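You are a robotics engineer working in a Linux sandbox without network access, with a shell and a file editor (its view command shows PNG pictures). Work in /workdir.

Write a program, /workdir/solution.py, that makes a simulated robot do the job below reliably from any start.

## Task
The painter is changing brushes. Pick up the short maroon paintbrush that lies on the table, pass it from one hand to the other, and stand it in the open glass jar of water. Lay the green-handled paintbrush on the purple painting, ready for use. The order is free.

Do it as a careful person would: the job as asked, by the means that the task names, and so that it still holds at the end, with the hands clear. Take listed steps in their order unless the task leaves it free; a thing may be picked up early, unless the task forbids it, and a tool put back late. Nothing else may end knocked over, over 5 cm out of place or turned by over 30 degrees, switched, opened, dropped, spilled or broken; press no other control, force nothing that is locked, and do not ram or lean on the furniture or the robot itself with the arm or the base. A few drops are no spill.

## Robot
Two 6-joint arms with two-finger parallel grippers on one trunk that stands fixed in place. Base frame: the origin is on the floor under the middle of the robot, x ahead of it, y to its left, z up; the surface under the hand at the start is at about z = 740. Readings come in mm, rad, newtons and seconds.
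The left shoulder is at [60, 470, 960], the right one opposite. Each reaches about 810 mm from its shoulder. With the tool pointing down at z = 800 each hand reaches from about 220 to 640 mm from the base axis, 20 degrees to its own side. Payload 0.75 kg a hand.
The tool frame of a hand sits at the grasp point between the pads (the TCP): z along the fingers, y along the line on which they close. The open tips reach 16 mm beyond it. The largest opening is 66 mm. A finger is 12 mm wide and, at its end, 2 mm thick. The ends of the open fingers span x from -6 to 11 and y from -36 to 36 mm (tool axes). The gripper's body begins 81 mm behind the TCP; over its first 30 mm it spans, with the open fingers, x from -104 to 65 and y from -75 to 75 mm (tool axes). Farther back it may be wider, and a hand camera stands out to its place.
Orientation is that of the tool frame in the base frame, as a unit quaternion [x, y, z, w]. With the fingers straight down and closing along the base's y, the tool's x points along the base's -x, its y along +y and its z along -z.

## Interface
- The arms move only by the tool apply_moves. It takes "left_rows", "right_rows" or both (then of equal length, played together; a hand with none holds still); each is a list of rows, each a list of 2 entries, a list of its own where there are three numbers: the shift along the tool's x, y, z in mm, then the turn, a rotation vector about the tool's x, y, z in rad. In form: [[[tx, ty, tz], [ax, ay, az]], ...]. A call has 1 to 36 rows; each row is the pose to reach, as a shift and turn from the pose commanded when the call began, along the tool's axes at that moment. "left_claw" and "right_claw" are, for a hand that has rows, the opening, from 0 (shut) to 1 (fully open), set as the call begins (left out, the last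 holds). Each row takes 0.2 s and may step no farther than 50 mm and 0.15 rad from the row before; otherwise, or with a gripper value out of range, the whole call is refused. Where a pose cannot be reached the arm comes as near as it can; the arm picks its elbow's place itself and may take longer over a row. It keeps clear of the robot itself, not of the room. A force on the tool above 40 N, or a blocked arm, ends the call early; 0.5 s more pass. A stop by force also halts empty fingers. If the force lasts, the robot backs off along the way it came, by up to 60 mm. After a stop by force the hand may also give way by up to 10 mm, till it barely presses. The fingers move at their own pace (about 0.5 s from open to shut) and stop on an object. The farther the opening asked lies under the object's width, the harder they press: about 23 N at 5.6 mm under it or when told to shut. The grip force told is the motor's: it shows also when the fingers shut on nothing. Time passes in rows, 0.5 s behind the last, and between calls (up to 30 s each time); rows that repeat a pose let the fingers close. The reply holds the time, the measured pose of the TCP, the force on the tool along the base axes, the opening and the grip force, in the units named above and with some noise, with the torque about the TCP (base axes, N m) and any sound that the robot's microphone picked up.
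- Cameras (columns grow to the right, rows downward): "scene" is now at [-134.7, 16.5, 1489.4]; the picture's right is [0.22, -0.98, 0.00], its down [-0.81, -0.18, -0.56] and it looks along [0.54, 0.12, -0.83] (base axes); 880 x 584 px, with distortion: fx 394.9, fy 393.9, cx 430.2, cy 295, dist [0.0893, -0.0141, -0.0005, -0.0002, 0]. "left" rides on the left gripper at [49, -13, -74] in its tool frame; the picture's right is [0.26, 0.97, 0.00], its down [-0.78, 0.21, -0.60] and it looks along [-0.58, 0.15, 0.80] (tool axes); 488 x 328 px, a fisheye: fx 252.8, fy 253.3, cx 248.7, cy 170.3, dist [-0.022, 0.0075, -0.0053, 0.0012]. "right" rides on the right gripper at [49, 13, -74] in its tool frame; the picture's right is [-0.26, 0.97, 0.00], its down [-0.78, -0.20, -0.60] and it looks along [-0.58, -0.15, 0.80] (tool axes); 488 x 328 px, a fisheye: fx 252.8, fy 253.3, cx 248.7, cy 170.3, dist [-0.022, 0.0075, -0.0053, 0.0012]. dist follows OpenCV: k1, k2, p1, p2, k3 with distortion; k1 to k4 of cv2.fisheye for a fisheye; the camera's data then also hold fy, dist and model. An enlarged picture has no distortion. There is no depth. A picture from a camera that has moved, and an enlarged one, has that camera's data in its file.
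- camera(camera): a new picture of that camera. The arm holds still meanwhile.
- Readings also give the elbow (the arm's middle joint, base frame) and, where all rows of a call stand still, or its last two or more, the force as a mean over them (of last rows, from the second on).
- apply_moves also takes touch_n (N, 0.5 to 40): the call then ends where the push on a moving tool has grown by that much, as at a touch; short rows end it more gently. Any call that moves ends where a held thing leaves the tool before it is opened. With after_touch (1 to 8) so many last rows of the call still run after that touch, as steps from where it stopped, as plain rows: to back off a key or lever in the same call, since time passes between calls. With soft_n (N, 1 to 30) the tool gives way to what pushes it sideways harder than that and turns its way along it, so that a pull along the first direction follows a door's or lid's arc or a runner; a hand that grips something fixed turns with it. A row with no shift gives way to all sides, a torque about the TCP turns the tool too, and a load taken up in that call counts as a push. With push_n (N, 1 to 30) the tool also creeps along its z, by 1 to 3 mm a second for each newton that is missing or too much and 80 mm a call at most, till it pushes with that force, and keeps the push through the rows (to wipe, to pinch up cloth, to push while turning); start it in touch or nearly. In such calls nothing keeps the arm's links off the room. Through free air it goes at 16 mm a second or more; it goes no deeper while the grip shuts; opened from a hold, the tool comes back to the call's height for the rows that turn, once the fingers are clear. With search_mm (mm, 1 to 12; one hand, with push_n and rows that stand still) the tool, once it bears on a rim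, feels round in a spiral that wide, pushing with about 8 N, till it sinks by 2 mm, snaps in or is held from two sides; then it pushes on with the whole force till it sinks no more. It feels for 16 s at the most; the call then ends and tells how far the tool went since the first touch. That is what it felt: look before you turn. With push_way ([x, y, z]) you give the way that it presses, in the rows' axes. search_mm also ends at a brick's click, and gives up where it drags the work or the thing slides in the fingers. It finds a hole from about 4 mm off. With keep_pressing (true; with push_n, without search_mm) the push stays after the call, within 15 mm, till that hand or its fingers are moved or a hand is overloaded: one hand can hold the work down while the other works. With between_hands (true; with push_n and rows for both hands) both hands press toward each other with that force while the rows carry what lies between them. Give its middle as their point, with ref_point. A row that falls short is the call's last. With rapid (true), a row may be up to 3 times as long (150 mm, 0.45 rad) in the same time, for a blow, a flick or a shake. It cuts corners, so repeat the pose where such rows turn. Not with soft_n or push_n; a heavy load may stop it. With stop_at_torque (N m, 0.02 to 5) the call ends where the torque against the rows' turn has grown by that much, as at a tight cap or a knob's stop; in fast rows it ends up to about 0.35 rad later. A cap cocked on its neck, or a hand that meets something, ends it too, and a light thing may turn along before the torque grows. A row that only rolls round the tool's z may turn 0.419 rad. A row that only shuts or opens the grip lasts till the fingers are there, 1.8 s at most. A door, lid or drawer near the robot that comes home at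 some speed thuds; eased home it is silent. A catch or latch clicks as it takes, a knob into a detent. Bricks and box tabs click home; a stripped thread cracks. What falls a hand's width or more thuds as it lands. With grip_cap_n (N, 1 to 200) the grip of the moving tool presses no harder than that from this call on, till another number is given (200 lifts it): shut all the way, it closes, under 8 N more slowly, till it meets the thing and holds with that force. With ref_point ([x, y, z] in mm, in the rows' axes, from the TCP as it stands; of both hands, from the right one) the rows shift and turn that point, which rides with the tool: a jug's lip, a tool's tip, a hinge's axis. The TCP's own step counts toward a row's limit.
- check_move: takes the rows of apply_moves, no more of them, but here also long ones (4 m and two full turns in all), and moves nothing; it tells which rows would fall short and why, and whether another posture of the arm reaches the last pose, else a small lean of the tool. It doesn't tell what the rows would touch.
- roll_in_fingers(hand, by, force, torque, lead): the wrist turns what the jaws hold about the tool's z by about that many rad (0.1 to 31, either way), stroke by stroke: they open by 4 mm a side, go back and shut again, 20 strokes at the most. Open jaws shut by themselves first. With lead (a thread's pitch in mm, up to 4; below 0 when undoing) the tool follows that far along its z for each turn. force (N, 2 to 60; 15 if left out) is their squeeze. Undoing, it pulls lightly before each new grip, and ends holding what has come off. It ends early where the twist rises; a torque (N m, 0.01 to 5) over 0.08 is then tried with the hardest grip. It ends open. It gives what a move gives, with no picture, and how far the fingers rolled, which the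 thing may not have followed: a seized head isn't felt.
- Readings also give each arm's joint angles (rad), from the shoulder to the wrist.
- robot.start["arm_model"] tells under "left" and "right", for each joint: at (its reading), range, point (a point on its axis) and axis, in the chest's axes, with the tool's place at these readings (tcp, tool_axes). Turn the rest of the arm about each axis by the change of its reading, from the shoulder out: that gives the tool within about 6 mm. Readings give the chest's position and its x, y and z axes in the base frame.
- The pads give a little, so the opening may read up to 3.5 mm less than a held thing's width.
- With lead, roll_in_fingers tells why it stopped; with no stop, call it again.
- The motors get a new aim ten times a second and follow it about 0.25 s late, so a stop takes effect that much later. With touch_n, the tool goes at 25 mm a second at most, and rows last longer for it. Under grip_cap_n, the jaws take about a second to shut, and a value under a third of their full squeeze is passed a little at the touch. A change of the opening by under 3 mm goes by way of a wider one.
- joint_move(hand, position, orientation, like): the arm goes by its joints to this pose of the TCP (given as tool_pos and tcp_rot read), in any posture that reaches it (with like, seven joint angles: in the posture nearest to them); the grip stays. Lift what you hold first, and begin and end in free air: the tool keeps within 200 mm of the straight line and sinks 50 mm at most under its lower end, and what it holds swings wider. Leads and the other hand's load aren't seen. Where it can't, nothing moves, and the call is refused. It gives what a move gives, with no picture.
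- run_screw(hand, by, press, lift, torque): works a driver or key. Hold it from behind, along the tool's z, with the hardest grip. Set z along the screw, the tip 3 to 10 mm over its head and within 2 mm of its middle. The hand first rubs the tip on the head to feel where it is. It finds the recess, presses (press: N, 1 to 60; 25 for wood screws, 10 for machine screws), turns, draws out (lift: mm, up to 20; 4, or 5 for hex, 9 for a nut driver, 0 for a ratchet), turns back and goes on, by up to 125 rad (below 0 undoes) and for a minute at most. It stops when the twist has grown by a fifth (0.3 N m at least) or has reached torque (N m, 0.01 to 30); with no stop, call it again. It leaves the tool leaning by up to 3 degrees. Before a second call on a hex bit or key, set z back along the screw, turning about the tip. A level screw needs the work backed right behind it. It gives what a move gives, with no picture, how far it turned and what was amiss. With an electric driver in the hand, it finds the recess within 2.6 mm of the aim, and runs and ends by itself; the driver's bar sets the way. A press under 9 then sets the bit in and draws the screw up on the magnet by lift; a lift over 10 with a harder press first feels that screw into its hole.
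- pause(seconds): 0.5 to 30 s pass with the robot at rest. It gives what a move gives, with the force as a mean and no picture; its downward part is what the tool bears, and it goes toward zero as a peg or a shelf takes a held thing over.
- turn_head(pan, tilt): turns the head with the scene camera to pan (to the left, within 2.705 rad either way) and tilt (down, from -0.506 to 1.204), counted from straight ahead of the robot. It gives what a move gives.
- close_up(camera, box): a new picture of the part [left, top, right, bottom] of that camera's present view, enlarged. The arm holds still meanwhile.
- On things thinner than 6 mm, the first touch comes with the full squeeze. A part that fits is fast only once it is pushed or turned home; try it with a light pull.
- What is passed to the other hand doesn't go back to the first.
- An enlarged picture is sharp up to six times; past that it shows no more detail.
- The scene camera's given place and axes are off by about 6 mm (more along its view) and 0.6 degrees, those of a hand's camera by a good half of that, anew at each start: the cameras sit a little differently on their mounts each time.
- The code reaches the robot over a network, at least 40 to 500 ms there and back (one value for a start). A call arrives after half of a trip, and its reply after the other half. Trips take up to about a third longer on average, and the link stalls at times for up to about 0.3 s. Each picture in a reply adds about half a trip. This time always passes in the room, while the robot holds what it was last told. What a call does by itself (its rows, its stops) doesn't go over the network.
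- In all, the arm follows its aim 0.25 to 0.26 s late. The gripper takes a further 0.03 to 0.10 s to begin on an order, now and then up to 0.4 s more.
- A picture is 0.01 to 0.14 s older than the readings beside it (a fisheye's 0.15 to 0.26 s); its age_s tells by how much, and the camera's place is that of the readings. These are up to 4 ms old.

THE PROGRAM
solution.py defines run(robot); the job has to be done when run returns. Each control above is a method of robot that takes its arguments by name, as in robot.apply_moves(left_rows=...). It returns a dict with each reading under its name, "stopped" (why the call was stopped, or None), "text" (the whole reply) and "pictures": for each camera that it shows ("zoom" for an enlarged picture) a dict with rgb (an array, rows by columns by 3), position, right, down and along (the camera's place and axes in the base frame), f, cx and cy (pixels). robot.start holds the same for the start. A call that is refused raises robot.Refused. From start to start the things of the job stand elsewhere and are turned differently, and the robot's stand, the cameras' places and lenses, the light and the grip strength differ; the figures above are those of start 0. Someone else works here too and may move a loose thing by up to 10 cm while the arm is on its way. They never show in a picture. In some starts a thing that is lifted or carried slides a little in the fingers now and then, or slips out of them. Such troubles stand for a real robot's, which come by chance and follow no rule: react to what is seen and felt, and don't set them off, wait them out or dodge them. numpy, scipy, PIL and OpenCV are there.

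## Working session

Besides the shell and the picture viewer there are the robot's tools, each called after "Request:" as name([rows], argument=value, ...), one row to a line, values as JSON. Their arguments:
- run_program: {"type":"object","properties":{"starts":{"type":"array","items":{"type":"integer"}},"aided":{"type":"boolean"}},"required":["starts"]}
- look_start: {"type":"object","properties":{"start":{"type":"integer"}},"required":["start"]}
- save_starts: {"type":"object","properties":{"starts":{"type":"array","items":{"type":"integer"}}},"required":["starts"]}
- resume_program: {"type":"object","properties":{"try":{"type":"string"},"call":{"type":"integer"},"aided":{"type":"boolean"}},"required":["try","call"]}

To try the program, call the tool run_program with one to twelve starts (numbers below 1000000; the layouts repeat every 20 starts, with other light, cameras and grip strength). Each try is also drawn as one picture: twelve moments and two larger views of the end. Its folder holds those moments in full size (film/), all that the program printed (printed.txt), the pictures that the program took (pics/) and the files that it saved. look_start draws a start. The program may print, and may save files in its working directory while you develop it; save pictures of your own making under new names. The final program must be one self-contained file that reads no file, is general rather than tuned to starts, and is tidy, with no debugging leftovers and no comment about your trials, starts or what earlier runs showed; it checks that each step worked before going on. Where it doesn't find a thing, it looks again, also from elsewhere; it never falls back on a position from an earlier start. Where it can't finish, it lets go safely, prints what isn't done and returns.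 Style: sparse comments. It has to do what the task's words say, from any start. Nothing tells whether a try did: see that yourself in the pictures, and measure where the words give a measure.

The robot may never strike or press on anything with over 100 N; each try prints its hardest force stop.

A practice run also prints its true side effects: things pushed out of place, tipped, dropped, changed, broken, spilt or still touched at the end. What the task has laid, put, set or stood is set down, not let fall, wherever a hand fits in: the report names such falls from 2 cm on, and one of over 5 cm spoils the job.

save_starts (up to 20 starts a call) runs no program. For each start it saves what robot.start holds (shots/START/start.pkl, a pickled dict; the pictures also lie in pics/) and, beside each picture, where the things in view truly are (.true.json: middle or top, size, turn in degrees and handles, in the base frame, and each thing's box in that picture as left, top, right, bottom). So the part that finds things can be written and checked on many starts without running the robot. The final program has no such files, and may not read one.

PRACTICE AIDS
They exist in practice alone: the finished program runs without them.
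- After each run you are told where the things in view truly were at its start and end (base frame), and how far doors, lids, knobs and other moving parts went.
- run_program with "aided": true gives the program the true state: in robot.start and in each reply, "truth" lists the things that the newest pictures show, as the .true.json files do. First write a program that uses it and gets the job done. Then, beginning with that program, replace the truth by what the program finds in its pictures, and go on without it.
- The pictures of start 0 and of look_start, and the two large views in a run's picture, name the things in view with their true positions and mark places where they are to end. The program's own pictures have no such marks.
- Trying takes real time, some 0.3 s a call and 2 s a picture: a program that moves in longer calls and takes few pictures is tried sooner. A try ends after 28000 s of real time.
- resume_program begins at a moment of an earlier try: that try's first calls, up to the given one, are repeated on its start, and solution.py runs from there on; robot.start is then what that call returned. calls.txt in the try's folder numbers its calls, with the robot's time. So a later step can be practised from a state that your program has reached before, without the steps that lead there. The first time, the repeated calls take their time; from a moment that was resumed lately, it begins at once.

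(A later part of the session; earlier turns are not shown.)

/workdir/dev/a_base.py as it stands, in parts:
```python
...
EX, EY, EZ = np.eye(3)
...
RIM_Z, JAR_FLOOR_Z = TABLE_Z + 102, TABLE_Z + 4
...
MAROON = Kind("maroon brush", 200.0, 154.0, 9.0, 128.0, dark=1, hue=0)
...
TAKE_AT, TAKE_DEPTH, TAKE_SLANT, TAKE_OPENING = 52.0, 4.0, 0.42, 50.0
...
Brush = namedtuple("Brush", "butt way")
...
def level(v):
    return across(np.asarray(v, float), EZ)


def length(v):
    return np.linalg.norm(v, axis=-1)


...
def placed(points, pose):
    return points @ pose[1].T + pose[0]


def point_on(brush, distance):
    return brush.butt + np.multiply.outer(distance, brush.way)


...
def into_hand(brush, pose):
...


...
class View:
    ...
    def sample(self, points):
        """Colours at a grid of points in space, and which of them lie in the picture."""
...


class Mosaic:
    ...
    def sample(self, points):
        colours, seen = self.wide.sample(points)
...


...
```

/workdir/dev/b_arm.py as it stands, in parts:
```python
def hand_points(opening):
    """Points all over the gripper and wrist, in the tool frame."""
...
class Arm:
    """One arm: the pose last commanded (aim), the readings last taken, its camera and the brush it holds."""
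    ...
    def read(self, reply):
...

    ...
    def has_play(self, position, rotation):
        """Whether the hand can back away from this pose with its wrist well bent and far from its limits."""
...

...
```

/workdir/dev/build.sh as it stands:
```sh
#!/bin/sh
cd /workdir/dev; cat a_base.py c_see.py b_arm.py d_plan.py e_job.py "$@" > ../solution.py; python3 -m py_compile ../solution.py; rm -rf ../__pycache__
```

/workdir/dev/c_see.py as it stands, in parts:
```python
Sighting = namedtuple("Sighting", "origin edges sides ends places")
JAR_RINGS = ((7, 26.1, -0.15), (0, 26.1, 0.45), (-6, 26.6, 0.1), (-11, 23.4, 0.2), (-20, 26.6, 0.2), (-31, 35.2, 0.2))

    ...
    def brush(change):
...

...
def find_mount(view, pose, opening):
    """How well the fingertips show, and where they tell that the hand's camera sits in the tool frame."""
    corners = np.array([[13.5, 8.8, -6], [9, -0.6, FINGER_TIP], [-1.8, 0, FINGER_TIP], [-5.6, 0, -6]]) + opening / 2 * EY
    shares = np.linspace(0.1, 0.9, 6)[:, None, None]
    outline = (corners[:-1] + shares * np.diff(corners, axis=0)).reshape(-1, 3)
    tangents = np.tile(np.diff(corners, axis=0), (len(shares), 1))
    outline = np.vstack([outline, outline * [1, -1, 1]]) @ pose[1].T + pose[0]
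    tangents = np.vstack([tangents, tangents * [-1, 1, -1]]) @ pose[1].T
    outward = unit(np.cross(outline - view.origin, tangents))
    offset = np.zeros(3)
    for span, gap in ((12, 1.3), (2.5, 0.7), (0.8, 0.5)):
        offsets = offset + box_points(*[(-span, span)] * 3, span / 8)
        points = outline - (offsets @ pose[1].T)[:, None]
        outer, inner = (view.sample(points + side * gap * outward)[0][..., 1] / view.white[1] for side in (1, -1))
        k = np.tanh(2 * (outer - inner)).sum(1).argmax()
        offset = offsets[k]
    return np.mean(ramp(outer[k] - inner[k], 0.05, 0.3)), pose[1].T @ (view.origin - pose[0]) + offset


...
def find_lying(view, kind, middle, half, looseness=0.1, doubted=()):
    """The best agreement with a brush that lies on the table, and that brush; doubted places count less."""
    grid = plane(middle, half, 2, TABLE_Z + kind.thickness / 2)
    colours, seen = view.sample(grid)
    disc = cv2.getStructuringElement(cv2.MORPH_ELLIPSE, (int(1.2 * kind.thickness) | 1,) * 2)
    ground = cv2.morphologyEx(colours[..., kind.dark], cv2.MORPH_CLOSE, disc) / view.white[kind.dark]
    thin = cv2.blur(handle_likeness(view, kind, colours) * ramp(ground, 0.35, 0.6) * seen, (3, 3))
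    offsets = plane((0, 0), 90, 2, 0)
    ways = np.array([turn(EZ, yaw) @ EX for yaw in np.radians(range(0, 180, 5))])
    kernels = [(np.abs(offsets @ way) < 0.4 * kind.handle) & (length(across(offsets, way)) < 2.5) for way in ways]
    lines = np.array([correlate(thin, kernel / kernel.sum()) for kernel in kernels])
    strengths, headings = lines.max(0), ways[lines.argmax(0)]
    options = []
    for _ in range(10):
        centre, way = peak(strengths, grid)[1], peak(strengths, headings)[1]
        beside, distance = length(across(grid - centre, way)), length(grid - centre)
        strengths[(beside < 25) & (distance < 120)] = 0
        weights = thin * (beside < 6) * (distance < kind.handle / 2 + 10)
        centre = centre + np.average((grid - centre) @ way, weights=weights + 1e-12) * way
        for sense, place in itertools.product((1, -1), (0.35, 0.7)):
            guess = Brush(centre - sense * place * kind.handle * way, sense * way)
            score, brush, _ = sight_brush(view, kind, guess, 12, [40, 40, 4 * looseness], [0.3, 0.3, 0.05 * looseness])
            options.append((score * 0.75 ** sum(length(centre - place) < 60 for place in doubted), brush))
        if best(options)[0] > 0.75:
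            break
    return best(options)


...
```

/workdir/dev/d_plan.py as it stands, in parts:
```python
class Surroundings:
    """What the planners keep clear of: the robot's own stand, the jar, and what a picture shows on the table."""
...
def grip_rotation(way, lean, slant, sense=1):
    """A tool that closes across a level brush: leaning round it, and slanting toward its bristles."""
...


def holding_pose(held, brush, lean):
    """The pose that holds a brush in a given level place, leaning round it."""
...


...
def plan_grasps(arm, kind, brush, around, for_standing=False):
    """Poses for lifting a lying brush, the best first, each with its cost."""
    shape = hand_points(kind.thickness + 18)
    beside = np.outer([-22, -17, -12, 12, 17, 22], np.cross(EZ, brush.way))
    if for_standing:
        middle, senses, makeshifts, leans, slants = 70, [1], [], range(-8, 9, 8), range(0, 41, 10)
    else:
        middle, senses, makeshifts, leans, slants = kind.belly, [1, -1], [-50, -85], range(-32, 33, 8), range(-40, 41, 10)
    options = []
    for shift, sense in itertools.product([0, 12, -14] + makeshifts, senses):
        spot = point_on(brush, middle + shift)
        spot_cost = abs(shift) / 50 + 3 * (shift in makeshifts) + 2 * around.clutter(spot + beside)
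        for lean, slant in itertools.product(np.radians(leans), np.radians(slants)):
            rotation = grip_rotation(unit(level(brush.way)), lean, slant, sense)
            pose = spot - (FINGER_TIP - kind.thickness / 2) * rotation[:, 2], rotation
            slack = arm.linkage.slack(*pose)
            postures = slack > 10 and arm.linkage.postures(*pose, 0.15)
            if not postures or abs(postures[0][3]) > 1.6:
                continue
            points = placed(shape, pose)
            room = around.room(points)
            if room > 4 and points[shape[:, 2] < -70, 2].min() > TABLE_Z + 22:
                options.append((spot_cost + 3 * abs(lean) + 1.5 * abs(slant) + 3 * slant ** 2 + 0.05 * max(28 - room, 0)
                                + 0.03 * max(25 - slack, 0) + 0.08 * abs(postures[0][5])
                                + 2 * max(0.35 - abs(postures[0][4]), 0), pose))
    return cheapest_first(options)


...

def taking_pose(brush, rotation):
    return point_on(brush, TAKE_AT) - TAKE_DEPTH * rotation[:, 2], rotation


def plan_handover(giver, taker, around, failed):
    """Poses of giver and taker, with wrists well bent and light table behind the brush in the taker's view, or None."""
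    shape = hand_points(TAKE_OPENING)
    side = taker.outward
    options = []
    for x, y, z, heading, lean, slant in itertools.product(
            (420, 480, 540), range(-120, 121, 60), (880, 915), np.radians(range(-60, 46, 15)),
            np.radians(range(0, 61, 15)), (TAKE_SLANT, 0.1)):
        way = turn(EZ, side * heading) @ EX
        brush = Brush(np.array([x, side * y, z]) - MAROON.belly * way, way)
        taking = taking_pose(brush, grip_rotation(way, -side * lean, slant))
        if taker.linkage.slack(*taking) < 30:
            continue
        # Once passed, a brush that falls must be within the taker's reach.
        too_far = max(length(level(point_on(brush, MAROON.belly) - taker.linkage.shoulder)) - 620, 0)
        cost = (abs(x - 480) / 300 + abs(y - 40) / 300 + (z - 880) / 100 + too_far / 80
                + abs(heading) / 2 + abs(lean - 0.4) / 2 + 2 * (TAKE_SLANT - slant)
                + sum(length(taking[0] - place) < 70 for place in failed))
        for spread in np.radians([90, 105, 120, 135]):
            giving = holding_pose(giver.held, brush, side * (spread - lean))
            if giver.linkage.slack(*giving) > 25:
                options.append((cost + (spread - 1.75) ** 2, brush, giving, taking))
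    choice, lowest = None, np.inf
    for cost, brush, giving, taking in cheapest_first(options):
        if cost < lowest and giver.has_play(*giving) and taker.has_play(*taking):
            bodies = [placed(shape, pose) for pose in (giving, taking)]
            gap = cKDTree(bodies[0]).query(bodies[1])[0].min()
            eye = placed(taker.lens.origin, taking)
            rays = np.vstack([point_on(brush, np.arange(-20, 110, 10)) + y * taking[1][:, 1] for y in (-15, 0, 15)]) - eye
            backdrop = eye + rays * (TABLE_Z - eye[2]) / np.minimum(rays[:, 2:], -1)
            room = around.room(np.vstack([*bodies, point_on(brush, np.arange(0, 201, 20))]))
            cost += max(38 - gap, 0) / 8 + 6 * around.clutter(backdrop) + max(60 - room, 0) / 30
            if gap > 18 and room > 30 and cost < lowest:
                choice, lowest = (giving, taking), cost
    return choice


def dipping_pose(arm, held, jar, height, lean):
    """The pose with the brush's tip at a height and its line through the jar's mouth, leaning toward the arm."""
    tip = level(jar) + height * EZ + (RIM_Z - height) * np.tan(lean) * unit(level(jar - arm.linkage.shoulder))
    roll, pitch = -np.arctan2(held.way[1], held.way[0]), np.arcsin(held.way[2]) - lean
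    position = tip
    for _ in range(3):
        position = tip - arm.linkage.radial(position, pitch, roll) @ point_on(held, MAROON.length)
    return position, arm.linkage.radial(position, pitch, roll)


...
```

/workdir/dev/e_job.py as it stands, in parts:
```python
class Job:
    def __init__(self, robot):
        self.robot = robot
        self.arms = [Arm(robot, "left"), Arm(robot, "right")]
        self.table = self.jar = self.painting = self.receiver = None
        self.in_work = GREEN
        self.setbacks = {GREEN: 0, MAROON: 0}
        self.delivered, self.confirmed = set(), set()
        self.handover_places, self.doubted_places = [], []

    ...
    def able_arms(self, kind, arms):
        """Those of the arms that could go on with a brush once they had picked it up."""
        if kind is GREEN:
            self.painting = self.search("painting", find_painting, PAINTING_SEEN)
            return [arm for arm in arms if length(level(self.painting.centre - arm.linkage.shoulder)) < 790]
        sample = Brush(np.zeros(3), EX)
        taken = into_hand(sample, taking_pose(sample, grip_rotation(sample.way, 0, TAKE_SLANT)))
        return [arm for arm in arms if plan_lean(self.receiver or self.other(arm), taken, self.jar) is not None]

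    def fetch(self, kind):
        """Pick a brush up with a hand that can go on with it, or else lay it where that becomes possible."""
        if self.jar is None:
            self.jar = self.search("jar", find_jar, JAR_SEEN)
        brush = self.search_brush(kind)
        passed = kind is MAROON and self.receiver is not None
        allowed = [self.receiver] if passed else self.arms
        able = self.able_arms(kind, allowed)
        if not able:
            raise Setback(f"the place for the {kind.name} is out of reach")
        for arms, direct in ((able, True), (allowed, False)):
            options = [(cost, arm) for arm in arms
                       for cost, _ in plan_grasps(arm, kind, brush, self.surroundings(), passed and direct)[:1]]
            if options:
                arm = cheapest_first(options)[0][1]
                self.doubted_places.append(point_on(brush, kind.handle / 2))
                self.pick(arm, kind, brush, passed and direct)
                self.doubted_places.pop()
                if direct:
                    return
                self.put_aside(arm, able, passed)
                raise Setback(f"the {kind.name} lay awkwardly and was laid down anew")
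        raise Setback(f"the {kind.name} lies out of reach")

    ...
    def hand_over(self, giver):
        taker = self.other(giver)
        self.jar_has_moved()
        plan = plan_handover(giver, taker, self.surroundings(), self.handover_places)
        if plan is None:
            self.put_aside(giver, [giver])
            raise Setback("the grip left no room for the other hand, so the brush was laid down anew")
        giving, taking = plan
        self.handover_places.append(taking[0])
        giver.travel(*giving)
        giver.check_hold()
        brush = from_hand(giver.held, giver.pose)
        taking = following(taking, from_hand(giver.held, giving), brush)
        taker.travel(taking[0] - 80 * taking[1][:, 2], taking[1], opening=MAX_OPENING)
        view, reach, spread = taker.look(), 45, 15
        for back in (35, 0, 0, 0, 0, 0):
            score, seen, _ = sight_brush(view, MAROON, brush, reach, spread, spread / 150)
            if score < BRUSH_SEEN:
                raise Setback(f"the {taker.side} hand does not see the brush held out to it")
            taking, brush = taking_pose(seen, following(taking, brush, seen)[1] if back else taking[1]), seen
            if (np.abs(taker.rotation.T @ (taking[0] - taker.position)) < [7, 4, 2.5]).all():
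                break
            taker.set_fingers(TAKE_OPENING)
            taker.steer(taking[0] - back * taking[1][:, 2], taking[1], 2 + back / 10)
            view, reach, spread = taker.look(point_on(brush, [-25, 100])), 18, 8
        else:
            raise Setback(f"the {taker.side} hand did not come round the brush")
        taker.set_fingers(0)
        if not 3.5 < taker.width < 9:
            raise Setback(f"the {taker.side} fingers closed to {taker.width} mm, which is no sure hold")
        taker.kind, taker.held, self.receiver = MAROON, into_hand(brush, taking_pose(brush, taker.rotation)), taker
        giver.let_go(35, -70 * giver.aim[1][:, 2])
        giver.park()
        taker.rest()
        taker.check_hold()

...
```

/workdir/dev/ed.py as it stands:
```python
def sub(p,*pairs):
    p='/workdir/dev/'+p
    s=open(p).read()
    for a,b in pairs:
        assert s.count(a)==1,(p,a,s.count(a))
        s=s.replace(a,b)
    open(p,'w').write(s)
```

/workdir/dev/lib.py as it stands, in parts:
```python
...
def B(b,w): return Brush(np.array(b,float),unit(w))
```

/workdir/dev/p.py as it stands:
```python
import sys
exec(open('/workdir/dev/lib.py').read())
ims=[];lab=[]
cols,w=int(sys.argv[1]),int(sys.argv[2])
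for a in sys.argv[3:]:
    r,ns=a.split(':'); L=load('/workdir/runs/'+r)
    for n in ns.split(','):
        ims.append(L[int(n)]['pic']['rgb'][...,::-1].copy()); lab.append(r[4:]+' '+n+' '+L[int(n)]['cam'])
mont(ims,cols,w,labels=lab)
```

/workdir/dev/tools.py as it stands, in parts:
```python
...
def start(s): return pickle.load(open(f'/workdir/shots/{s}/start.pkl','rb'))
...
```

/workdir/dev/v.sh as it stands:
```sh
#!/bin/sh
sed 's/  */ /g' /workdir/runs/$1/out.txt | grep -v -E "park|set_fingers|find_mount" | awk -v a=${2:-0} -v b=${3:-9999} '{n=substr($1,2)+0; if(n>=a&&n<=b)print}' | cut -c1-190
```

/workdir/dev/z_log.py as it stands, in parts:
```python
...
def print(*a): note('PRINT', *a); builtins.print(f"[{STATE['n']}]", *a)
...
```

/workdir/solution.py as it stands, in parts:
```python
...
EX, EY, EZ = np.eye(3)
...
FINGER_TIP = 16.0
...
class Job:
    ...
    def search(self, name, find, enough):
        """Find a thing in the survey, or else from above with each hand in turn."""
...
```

```bash
cd /workdir; python3 /tmp/lat.py 014; echo; cat /tmp/mc.py; dev/v.sh 014_start2011 80 146 | grep -E "plan_gr|check_hold|lying pic"
```

```text
25 abs err pct [0.6 1.6 2.9 4. ] looks [ 0  3 21  1]
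014_start10008 m 16 1.6 2 ok | 014_start1003 g 24 0.1 2 ok | 014_start11019 g 16 -0.4 2 ok | 014_start7017 g 16 1.5 3 ok | 014_start8016 g 16 0.5 2 ok | 
exec(open('/workdir/dev/lib.py').read())
import time,types,collections
from multiprocessing import Pool
st=start(0); rb=types.SimpleNamespace(start=st); L,R=Arm(rb,'left'),Arm(rb,'right'); other={L:R,R:L}
taken = into_hand(Brush(0 * EX, EX), taking_pose(Brush(0 * EX, EX), grip_rotation(EX, 0, TAKE_SLANT)))
def one(seed):
    rg=np.random.default_rng(seed)
    while True:
        jar=np.array([rg.uniform(290,580),rg.uniform(-130,50),RIM_Z]); c=np.array([rg.uniform(270,660),rg.uniform(-340,-60),744.5]); w=turn(EZ,rg.uniform(0,6.28))@EX
        if seed%2: jar=jar+turn(EZ,rg.uniform(0,6.28))@EX*rg.uniform(40,100)
        b=Brush(c-100*w,w); pts=point_on(b,np.arange(0,201,10)); d=length(level(pts-jar)).min()
        if d>56 and pts[:,0].min()>180: break
    A=Surroundings(None,jar,RIM_Z); A.clutter=lambda p:np.mean((p[:,0]<200)|(p[:,1]<-400)|(length(level(p-jar))<60))
    info=f"jar{jar[:2].round()} c{c[:2].round()} yaw{np.degrees(np.arctan2(w[1],w[0])):.0f} d{d:.0f} db{length(level(point_on(b,128)-jar)):.0f}"
    fit=[a for a in (L,R) if plan_lean(other[a],taken,jar) is not None]
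    o=[(g[0],a,g[1]) for a in (L,R) for g in plan_grasps(a,MAROON,b,A)[:1]]
    if not o: return 'no grasp',info
    o=cheapest_first([x for x in o if x[1] in fit])
    if not o: return 'indirect',info
    _,G,pose=o[0]; T=other[G]; G.held=into_hand(b,pose); G.kind=T.kind=MAROON
    p=plan_handover(G,T,A,[])
    if p is None: return 'no handover',info+str(G.held.way)
    T.held=into_hand(from_hand(G.held,p[0]),p[1]); lean=plan_lean(T,T.held,jar)
    if lean is None: return 'no lean',info
    T.pose=dipping_pose(T,T.held,jar,RIM_Z+40,lean)
    if not all(T.linkage.postures(T.within_reach(*q,5),q[1]) for q in [dipping_pose(T,T.held,jar,z,lean) for z in (RIM_Z+45,JAR_FLOOR_Z)]): return 'no posture',info
    try: plan_viewpoint(G,T,jar,[(1,np.array([-135,0,1490]))])
    except Setback: return 'no view',info
    return 'ok '+G.side,info
res=Pool(2).map(one,range(300)); G=collections.defaultdict(list)
for k,i in res: G[k].append(i)
for k,v in G.items(): print(k,len(v),*([] if k[:2]=='ok' else v[:12]),sep='\n  ')
[83 128s] plan_grasps m -> () 0.1s
[83 128s] plan_grasps m -> ((2.35 ([ 661.9 -208.7 754.4] x[-86.7 5.2 -49.5]z[ 49.7 13.1 -85.8]))) 0.1s
[83 128s] plan_grasps m -> ((2.35 ([ 661.9 -208.7 754.4] x[-86.7 5.2 -49.5]z[ 49.7 13.1 -85.8]))) 0.1s
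[87 149s] find_lying pic15 m -> (0.70 B([ 553.4 -229.9 746.7],[99.5 9.8 -1.4])) 4.6s
[87 149s] plan_grasps m -> ((1.93 ([ 661.1 -219.3 755.1] x[-86.2 -8.5 -50. ]z[ 49.8 4.9 -86.6]))) 0.1s
[128 208s] Arm.check_hold right at [ 661.2 -211.7 792.7] lag [ -9.6 -4.9 -40.3] w 7.2 F [ 3. 2.5 -8.1] q [-0.2 0.8 0.4] B([ 97.9 0. -46.9],[-85.9 0. 51.2])
[129 208s] plan_grasps m -> ((0.44 ([383.5 -63.6 756. ] x[ 96.6 -25.9 0. ]z[ 0. 0. -100.]))) 0.2s
[134 228s] Arm.check_hold right at [377.1 -64.6 785.8] lag [-0.7 -2.5 -3.6] w 7.2 F [-0.5 0.1 4.1] q [-0.7 0.9 1.8] B([ 97.9 0. -46.9],[-85.9 0. 51.2])
```

```bash
cd /workdir; cat > /tmp/h.py <<'E'
exec(open('/workdir/dev/lib.py').read())
import time,types,collections
st=start(0); rb=types.SimpleNamespace(start=st); L,R=Arm(rb,'left'),Arm(rb,'right')
jar=np.array([498,-29,842.])
A=Surroundings(None,jar,RIM_Z); A.clutter=lambda p:np.mean((p[:,0]<200)|(p[:,1]<-400)|(length(level(p-jar))<60))
src='def plan_handover'+open('dev/d_plan.py').read().split('def plan_handover')[1].split('def dipping_pose')[0]
src=src.replace("            if gap > 18","            REC.append((round(gap),round(room),round(cost,2),point_on(brush,128).round(),brush.way.round(2)))\n            if gap > 18").replace("    choice, lowest = None","    print(len(options),sum(giver.has_play(*o[2]) for o in options),sum(taker.has_play(*o[3]) for o in options))\n    choice, lowest = None")
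exec(src)
R.held=B([97.9,0,-46.9],[-85.9,0,51.2]); REC=[]
print(plan_handover(R,L,A,[]))
print(len(REC)); print(collections.Counter(r[0] for r in REC))
shape=hand_points(50); shut=hand_points(35)
b=Brush(0*EX,EX)
for sl in (.42,.1,.6):
  for sp in (90,105,120,135,150,165):
    t=taking_pose(b,grip_rotation(EX,-.4,sl)); g=holding_pose(R.held,b,np.radians(sp)-.4)
    o=[]
    for s in (shape,shut):
        d,i=cKDTree(placed(s,g)).query(placed(shape,t)); k=d.argmin(); o+=[round(d[k]),s[i[k]],shape[k]]
    print(sl,sp,*o)
E
python3 /tmp/h.py
```

```text
5696 3692 3892
None
2503
Counter({6: 755, 9: 664, 13: 537, 7: 296, 15: 251})
0.42 90 6 [ 27.  51. -62.] [ 21.4  47.5 -36. ] 3 [ 27.   43.5 -62. ] [ 21.4  47.5 -36. ]
0.42 105 9 [ 25.2  25.  -49. ] [ 13.7  37.2 -10. ] 8 [ 25.2  43.5 -49. ] [ 17.5  42.3 -23. ]
0.42 120 13 [ 21.4  25.  -36. ] [ 9.8 32.1  3. ] 12 [ 21.4  17.5 -36. ] [ 9.8 32.1  3. ]
0.42 135 15 [ 21.4  25.  -36. ] [ 9.8 32.1  3. ] 11 [ 21.4  17.5 -36. ] [ 6. 27. 16.]
0.42 150 14 [ 21.4  25.  -36. ] [ 6. 27. 16.] 13 [ 21.4  17.5 -36. ] [ 6. 27. 16.]
0.42 165 17 [ 21.4  25.  -36. ] [ 6. 27. 16.] 18 [ 21.4  17.5 -36. ] [ 6. 25. 16.]
0.1 90 6 [ 51.  24. -72.] [-17.5  42.3 -23. ] 4 [ 25.2  17.5 -49. ] [ 13.7  37.2 -10. ]
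0.1 105 7 [ 21.4  25.  -36. ] [ 13.7  37.2 -10. ] 6 [ 21.4  40.  -36. ] [ 17.5  42.3 -23. ]
0.1 120 9 [ 21.4  47.5 -36. ] [ 17.5  42.3 -23. ] 10 [ 21.4  17.5 -36. ] [ 9.8 32.1  3. ]
0.1 135 13 [ 21.4  25.  -36. ] [ 9.8 32.1  3. ] 14 [ 25.2  17.5 -49. ] [ 6. 27. 16.]
0.1 150 16 [ 21.4  25.  -36. ] [ 6. 27. 16.] 14 [ 21.4  17.5 -36. ] [ 6. 27. 16.]
0.1 165 17 [ 21.4  25.  -36. ] [ 6. 27. 16.] 18 [ 21.4  17.5 -36. ] [ 6. 25. 16.]
0.6 90 3 [ 64.  24. -83.] [-21.4  47.5 -36. ] 3 [ 64.  24. -83.] [-21.4  47.5 -36. ]
0.6 105 6 [ 64.  24. -72.] [-17.5  42.3 -23. ] 6 [ 64.  24. -72.] [-17.5  42.3 -23. ]
0.6 120 13 [ 64.  24. -72.] [-17.5  42.3 -23. ] 13 [ 21.4  17.5 -36. ] [ 6. 27. 16.]
0.6 135 14 [ 21.4  25.  -36. ] [ 6. 27. 16.] 10 [ 21.4  17.5 -36. ] [ 6. 27. 16.]
0.6 150 14 [ 21.4  25.  -36. ] [ 6. 27. 16.] 13 [ 21.4  17.5 -36. ] [ 6. 27. 16.]
0.6 165 18 [ 21.4  25.  -36. ] [ 6. 27. 16.] 19 [ 21.4  17.5 -36. ] [ 6. 25. 16.]
```

```bash
cd /workdir; python3 - <<'E'
exec(open('/workdir/dev/ed.py').read())
sub('d_plan.py',('''def taking_pose(brush, rotation):
    return point_on(brush, TAKE_AT) - TAKE_DEPTH * rotation[:, 2], rotation
''','''def taking_spot(giver):
    """How far along the brush the other hand takes it: nearer the butt if the giver's fingers lean over it."""
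    return np.clip((-36 * EZ - giver.held.butt) @ giver.held.way - 53, TAKE_AT - 14, TAKE_AT)


def taking_pose(brush, rotation, spot):
    return point_on(brush, spot) - TAKE_DEPTH * rotation[:, 2], rotation
'''),("    side = taker.outward\n","    side, spot = taker.outward, taking_spot(giver)\n"),
("taking_pose(brush, grip_rotation(way, -side * lean, slant))","taking_pose(brush, grip_rotation(way, -side * lean, slant), spot)"))
sub('e_job.py',("grip_rotation(sample.way, 0, TAKE_SLANT)))","grip_rotation(sample.way, 0, TAKE_SLANT), TAKE_AT))"),
("        giving, taking = plan\n","        (giving, taking), spot = plan, taking_spot(giver)\n"),
("if back else taking[1]), seen","if back else taking[1], spot), seen"),
('''        taker.kind, taker.held, self.receiver = MAROON, into_hand(brush, taking_pose(brush, taker.rotation)), taker
''','''        taker.kind, taker.held = MAROON, into_hand(brush, taking_pose(brush, taker.rotation, spot))
        self.receiver = taker
'''),
("self.table = self.jar = self.painting = self.receiver = None","self.table = self.jar = self.painting = None\n        self.first_hand = self.receiver = None"),
('''            options = [(cost, arm) for arm in arms
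''','''            options = [(cost - 2 * (kind is MAROON and arm is self.first_hand), arm) for arm in arms
'''),
('''                self.doubted_places.pop()
''','''                self.doubted_places.pop()
                if kind is MAROON:
                    self.first_hand = self.first_hand or arm
'''))
E
sed -i 's/grip_rotation(EX, 0, TAKE_SLANT)))/grip_rotation(EX, 0, TAKE_SLANT),TAKE_AT))/' /tmp/mc.py; time python3 /tmp/mc.py; dev/build.sh z_log.py
```

```text
ok right
  287
indirect
  3
  jar[ 621. -125.] c[ 505. -122.] yaw-102 d114 db124
  jar[ 645. -109.] c[ 576. -174.] yaw106 d84 db86
  jar[ 524. -209.] c[ 356. -288.] yaw63 d123 db165
no handover
  6
  jar[455. -47.] c[635. -75.] yaw35 d129 db203[-0.9  0.   0.3]
  jar[487.   7.] c[621. -64.] yaw80 d144 db146[ 1.  -0.   0.2]
  jar[518.  43.] c[605. -70.] yaw67 d124 db131[-0.9  0.   0.3]
  jar[471. -98.] c[ 552. -141.] yaw42 d86 db104[-1.   0.   0.2]
  jar[503. -64.] c[628. -95.] yaw66 d126 db137[-0.9 -0.   0.5]
  jar[303. -59.] c[645. -87.] yaw74 d337 db350[-0.9 -0.   0.3]
no grasp
  4
  jar[ 554. -103.] c[633. -97.] yaw-64 d75 db94
  jar[ 507. -116.] c[587. -64.] yaw81 d71 db117
  jar[548. -98.] c[620. -83.] yaw119 d69 db70
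  jar[292. -37.] c[626. -62.] yaw144 d255 db311
real	6m27.796s
user	12m47.023s
sys	0m0.284s
```

```bash
cd /workdir; cat > /tmp/dist.py <<'E'
import os,re,sys
exec(open('/workdir/dev/lib.py').read())
num=lambda s:np.array(s.split(),float)
for r in sorted(sum((glob.glob('runs/'+a+'*') for a in sys.argv[1:]),[])):
    if not os.path.exists(r+'/out.txt'): continue
    S={};o=[];ws=[];sc={'jar':[],'brush':[],'lying':[]}
    for l in open(r+'/out.txt'):
        m=re.search(r'find_lying (pic\d+)? ?(.) -> \(([\d.]+) B\(\[(.*?)\],\[(.*?)\]',l)
        if m:
            b=point_on(B(num(m[4]),num(m[5])),100); sc['lying'].append(float(m[3]))
            if m[1]: o.append(m[2]+str(round(length(b-S[m[2]]))))
            else: S[m[2]]=b
        m=re.search(r'check_hold .* w ([\d.]+)',l)
        if m: ws.append(m[1])
        m=re.search(r'find_jar +-> \(([\d.]+)',l)
        if m: sc['jar'].append(float(m[1]))
    print(r[5:],*o,'| w',*ws,'| jar',sc['jar'],'lying min',min(sc['lying']))
E
python3 /tmp/dist.py 010 014; dev/build.sh; awk 'length>120{print FILENAME": "FNR": "length}' dev/[a-e]_*.py; python3 -m pyflakes solution.py 2>&1 | head; for n in $(grep -oE "^(def|class) \w+|^    def \w+|\b[A-Z][A-Z_]{3,}\b" solution.py | awk '{print $NF}' | sort -u); do c=$(grep -ow $n solution.py | wc -l); [ $c -lt 2 ] && echo unused $n; done
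```

```text
010_start40 g25 g259 m6 g259 | w 12.6 12.6 7.6 7.6 5.4 5.4 | jar [0.46, 0.46, 0.42] lying min 0.62
010_start43 g20 g316 m27 g316 | w 12.1 12.1 7.5 7.5 5.5 5.5 | jar [0.4, 0.41, 0.37] lying min 0.62
010_start44 g19 g179 m16 g179 | w 12.5 12.5 7.3 7.3 5.6 5.6 | jar [0.49, 0.49, 0.43] lying min 0.59
010_start45 g17 g282 m7 g281 | w 11.9 11.9 7.5 7.5 5.5 5.5 | jar [0.43, 0.44, 0.4] lying min 0.66
010_start46 g7 g357 m15 g357 | w 12.2 12.2 7.7 7.7 5.3 5.3 | jar [0.46, 0.46, 0.42] lying min 0.57
010_start48 g17 g193 m10 g197 | w 12.4 12.4 7.4 7.8 5.3 5.3 | jar [0.47, 0.48, 0.43] lying min 0.46
010_start49 g14 g232 g37 g37 g24 m8 g24 | w 12.5 12.5 11.8 11.8 7.5 7.5 5.4 5.4 | jar [0.49, 0.49, 0.49, 0.41] lying min 0.54
010_start51 g19 g19 g210 m6 g210 m19 g210 | w 11.9 11.9 7.3 7.3 7.6 7.3 5.0 5.0 | jar [0.47, 0.47, 0.47, 0.47, 0.42] lying min 0.63
010_start53 g12 g12 g29 g214 m13 g213 | w 12.5 12.5 12.3 12.3 7.6 7.6 5.5 5.5 5.5 5.5 | jar [0.48, 0.46, 0.46, 0.46, 0.36] lying min 0.65
010_start56 g11 g244 m13 g244 | w 12.2 12.2 7.8 7.8 5.4 5.4 | jar [0.46, 0.46, 0.41] lying min 0.32
010_start58 g25 g259 m32 g259 | w 12.2 12.2 7.5 7.5 5.4 5.4 5.4 5.4 | jar [0.45, 0.45, 0.39] lying min 0.63
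010_start59 g7 g281 m11 g281 | w 12.2 12.2 7.6 7.5 5.3 5.3 | jar [0.44, 0.45, 0.38] lying min 0.64
014_start10008 g27 m15 | w 12.5 12.5 7.5 7.3 5.5 5.5 | jar [0.48, 0.48, 0.43] lying min 0.72
014_start1003 g16 m17 | w 12.0 12.0 7.5 7.5 5.4 5.4 | jar [0.44, 0.43, 0.41] lying min 0.58
014_start11019 g12 m9 | w 12.2 12.2 7.6 7.3 5.6 5.3 | jar [0.48, 0.48, 0.41] lying min 0.68
014_start12005 g21 m15 | w 12.1 12.1 7.8 7.4 5.9 5.9 | jar [0.44, 0.44, 0.42] lying min 0.66
014_start2011 g24 m13 m24 | w 12.5 12.5 7.2 7.2 7.6 7.6 5.3 5.3 | jar [0.47, 0.47, 0.46, 0.41] lying min 0.7
014_start3010 g24 m4 | w 12.2 12.2 8.1 8.1 5.5 5.5 | jar [0.47, 0.47, 0.41] lying min 0.5
014_start4012 g16 m22 | w 12.4 12.4 6.9 6.9 5.5 5.5 | jar [0.48, 0.48, 0.43] lying min 0.68
014_start5014 g8 m17 | w 12.1 12.1 6.8 6.8 5.1 5.1 | jar [0.43, 0.43, 0.4] lying min 0.6
014_start6015 g12 m10 | w 12.2 12.2 7.4 7.2 5.5 5.5 | jar [0.47, 0.47, 0.42] lying min 0.64
014_start7017 g23 m29 | w 12.5 12.5 7.8 7.8 5.2 5.2 | jar [0.49, 0.49, 0.43] lying min 0.53
014_start8016 g19 g16 m3 | w 12.2 12.2 7.7 7.7 5.5 5.5 | jar [0.46, 0.46, 0.42] lying min 0.24
014_start9013 g11 m16 | w 12.1 12.1 7.4 7.4 5.5 5.5 | jar [0.48, 0.48, 0.39] lying min 0.7
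dev/c_see.py: 147: 121
dev/d_plan.py: 53: 122
dev/d_plan.py: 143: 122
python3.13: No module named pyflakes
unused BORDER_CONSTANT
unused BORDER_REPLICATE
unused INTER_LINEAR
unused MORPH_CLOSE
unused MORPH_ELLIPSE
```

```bash
cd /workdir; dev/v.sh 014_start8016 0 16; python3 dev/p.py 2 700 014_start8016:0,2
```

```text
[0 0s] > Job.survey
[12 14s] find_jar -> (0.46 [352. -71. 842.]) 4.1s
[12 14s] > Job.fetch g
[12 14s] find_lying g -> (0.24 B([193.3 403. 747. ],[ 33. -94.4 -0. ])) 4.5s
[14 28s] Arm.travel left at [ 298.3 302. 1007.1] lag [-1.7 2. -2.9] w 66.0 F [-8.7 7.7 -3.6] q [-0. 1.7 -0. ] 
[15 28s] find_lying pic3 g -> (0.83 B([188.1 421. 747.1],[ 30.6 -95.2 -0. ])) 0.6s
```

View /tmp/m.png

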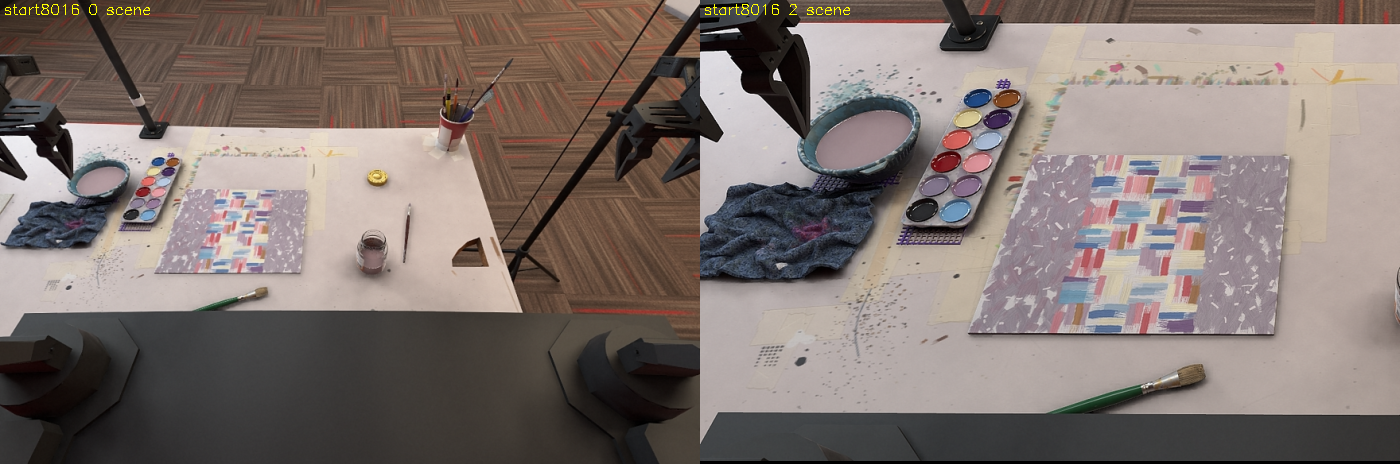

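```bash
cd /workdir; python3 - <<'E'
exec(open('/workdir/dev/ed.py').read())
sub('c_see.py',('''    corners = np.array([[13.5, 8.8, -6], [9, -0.6, FINGER_TIP], [-1.8, 0, FINGER_TIP], [-5.6, 0, -6]]) + opening / 2 * EY
''','''    corners = FINGER_CORNERS + opening / 2 * EY
'''),('''JAR_RINGS = (''','''FINGER_CORNERS = np.array([[13.5, 8.8, -6], [9, -0.6, FINGER_TIP], [-1.8, 0, FINGER_TIP], [-5.6, 0, -6]])
# Height over the rim, radius and weight of the circles that the jar's glass shows.
JAR_RINGS = ('''),
("sum(length(centre - place) < 60 for place in doubted)","sum(length(centre - spot) < 60 for spot in doubted)"))
sub('d_plan.py',('''        middle, senses, makeshifts, leans, slants = 70, [1], [], range(-8, 9, 8), range(0, 41, 10)
''','''        middle, senses, makeshifts = 70, [1], []
        leans, slants = range(-8, 9, 8), range(0, 41, 10)
'''),('''        middle, senses, makeshifts, leans, slants = kind.belly, [1, -1], [-50, -85], range(-32, 33, 8), range(-40, 41, 10)
''','''        middle, senses, makeshifts = kind.belly, [1, -1], [-50, -85]
        leans, slants = range(-32, 33, 8), range(-40, 41, 10)
'''),('''            rays = np.vstack([point_on(brush, np.arange(-20, 110, 10)) + y * taking[1][:, 1] for y in (-15, 0, 15)]) - eye
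''','''            handle = point_on(brush, np.arange(-20, 110, 10))
            rays = np.vstack([handle + y * taking[1][:, 1] for y in (-15, 0, 15)]) - eye
'''))
E
dev/build.sh; awk 'length>120' solution.py; grep -n -E "open\(|pickle|FAULT|print|#" solution.py; wc -l solution.py; md5sum solution.py
```

```text
25:# Places along a brush count from the butt of its handle.
231:# Height over the rim, radius and weight of the circles that the jar's glass shows.
297:    # An edge with more of the dark handle beyond it is only a streak of gloss.
675:            # An absolute move, so that the aim is known exactly again.
692:            # Friction also stalls the arm, until it has got going.
827:        # Once passed, a brush that falls must be within the taker's reach.
1021:        # A leaning hand stands on one finger, and has to sink as the fingers close.
1287:                print("Setback:", setback)
1292:                print(f"Done: the {kind.name} is {place}.")
1294:                print(f"Not done: the {kind.name} was not seen {place}.")
1298 solution.py
982009e6bd95fc3823edc491af6519fb  solution.py
```

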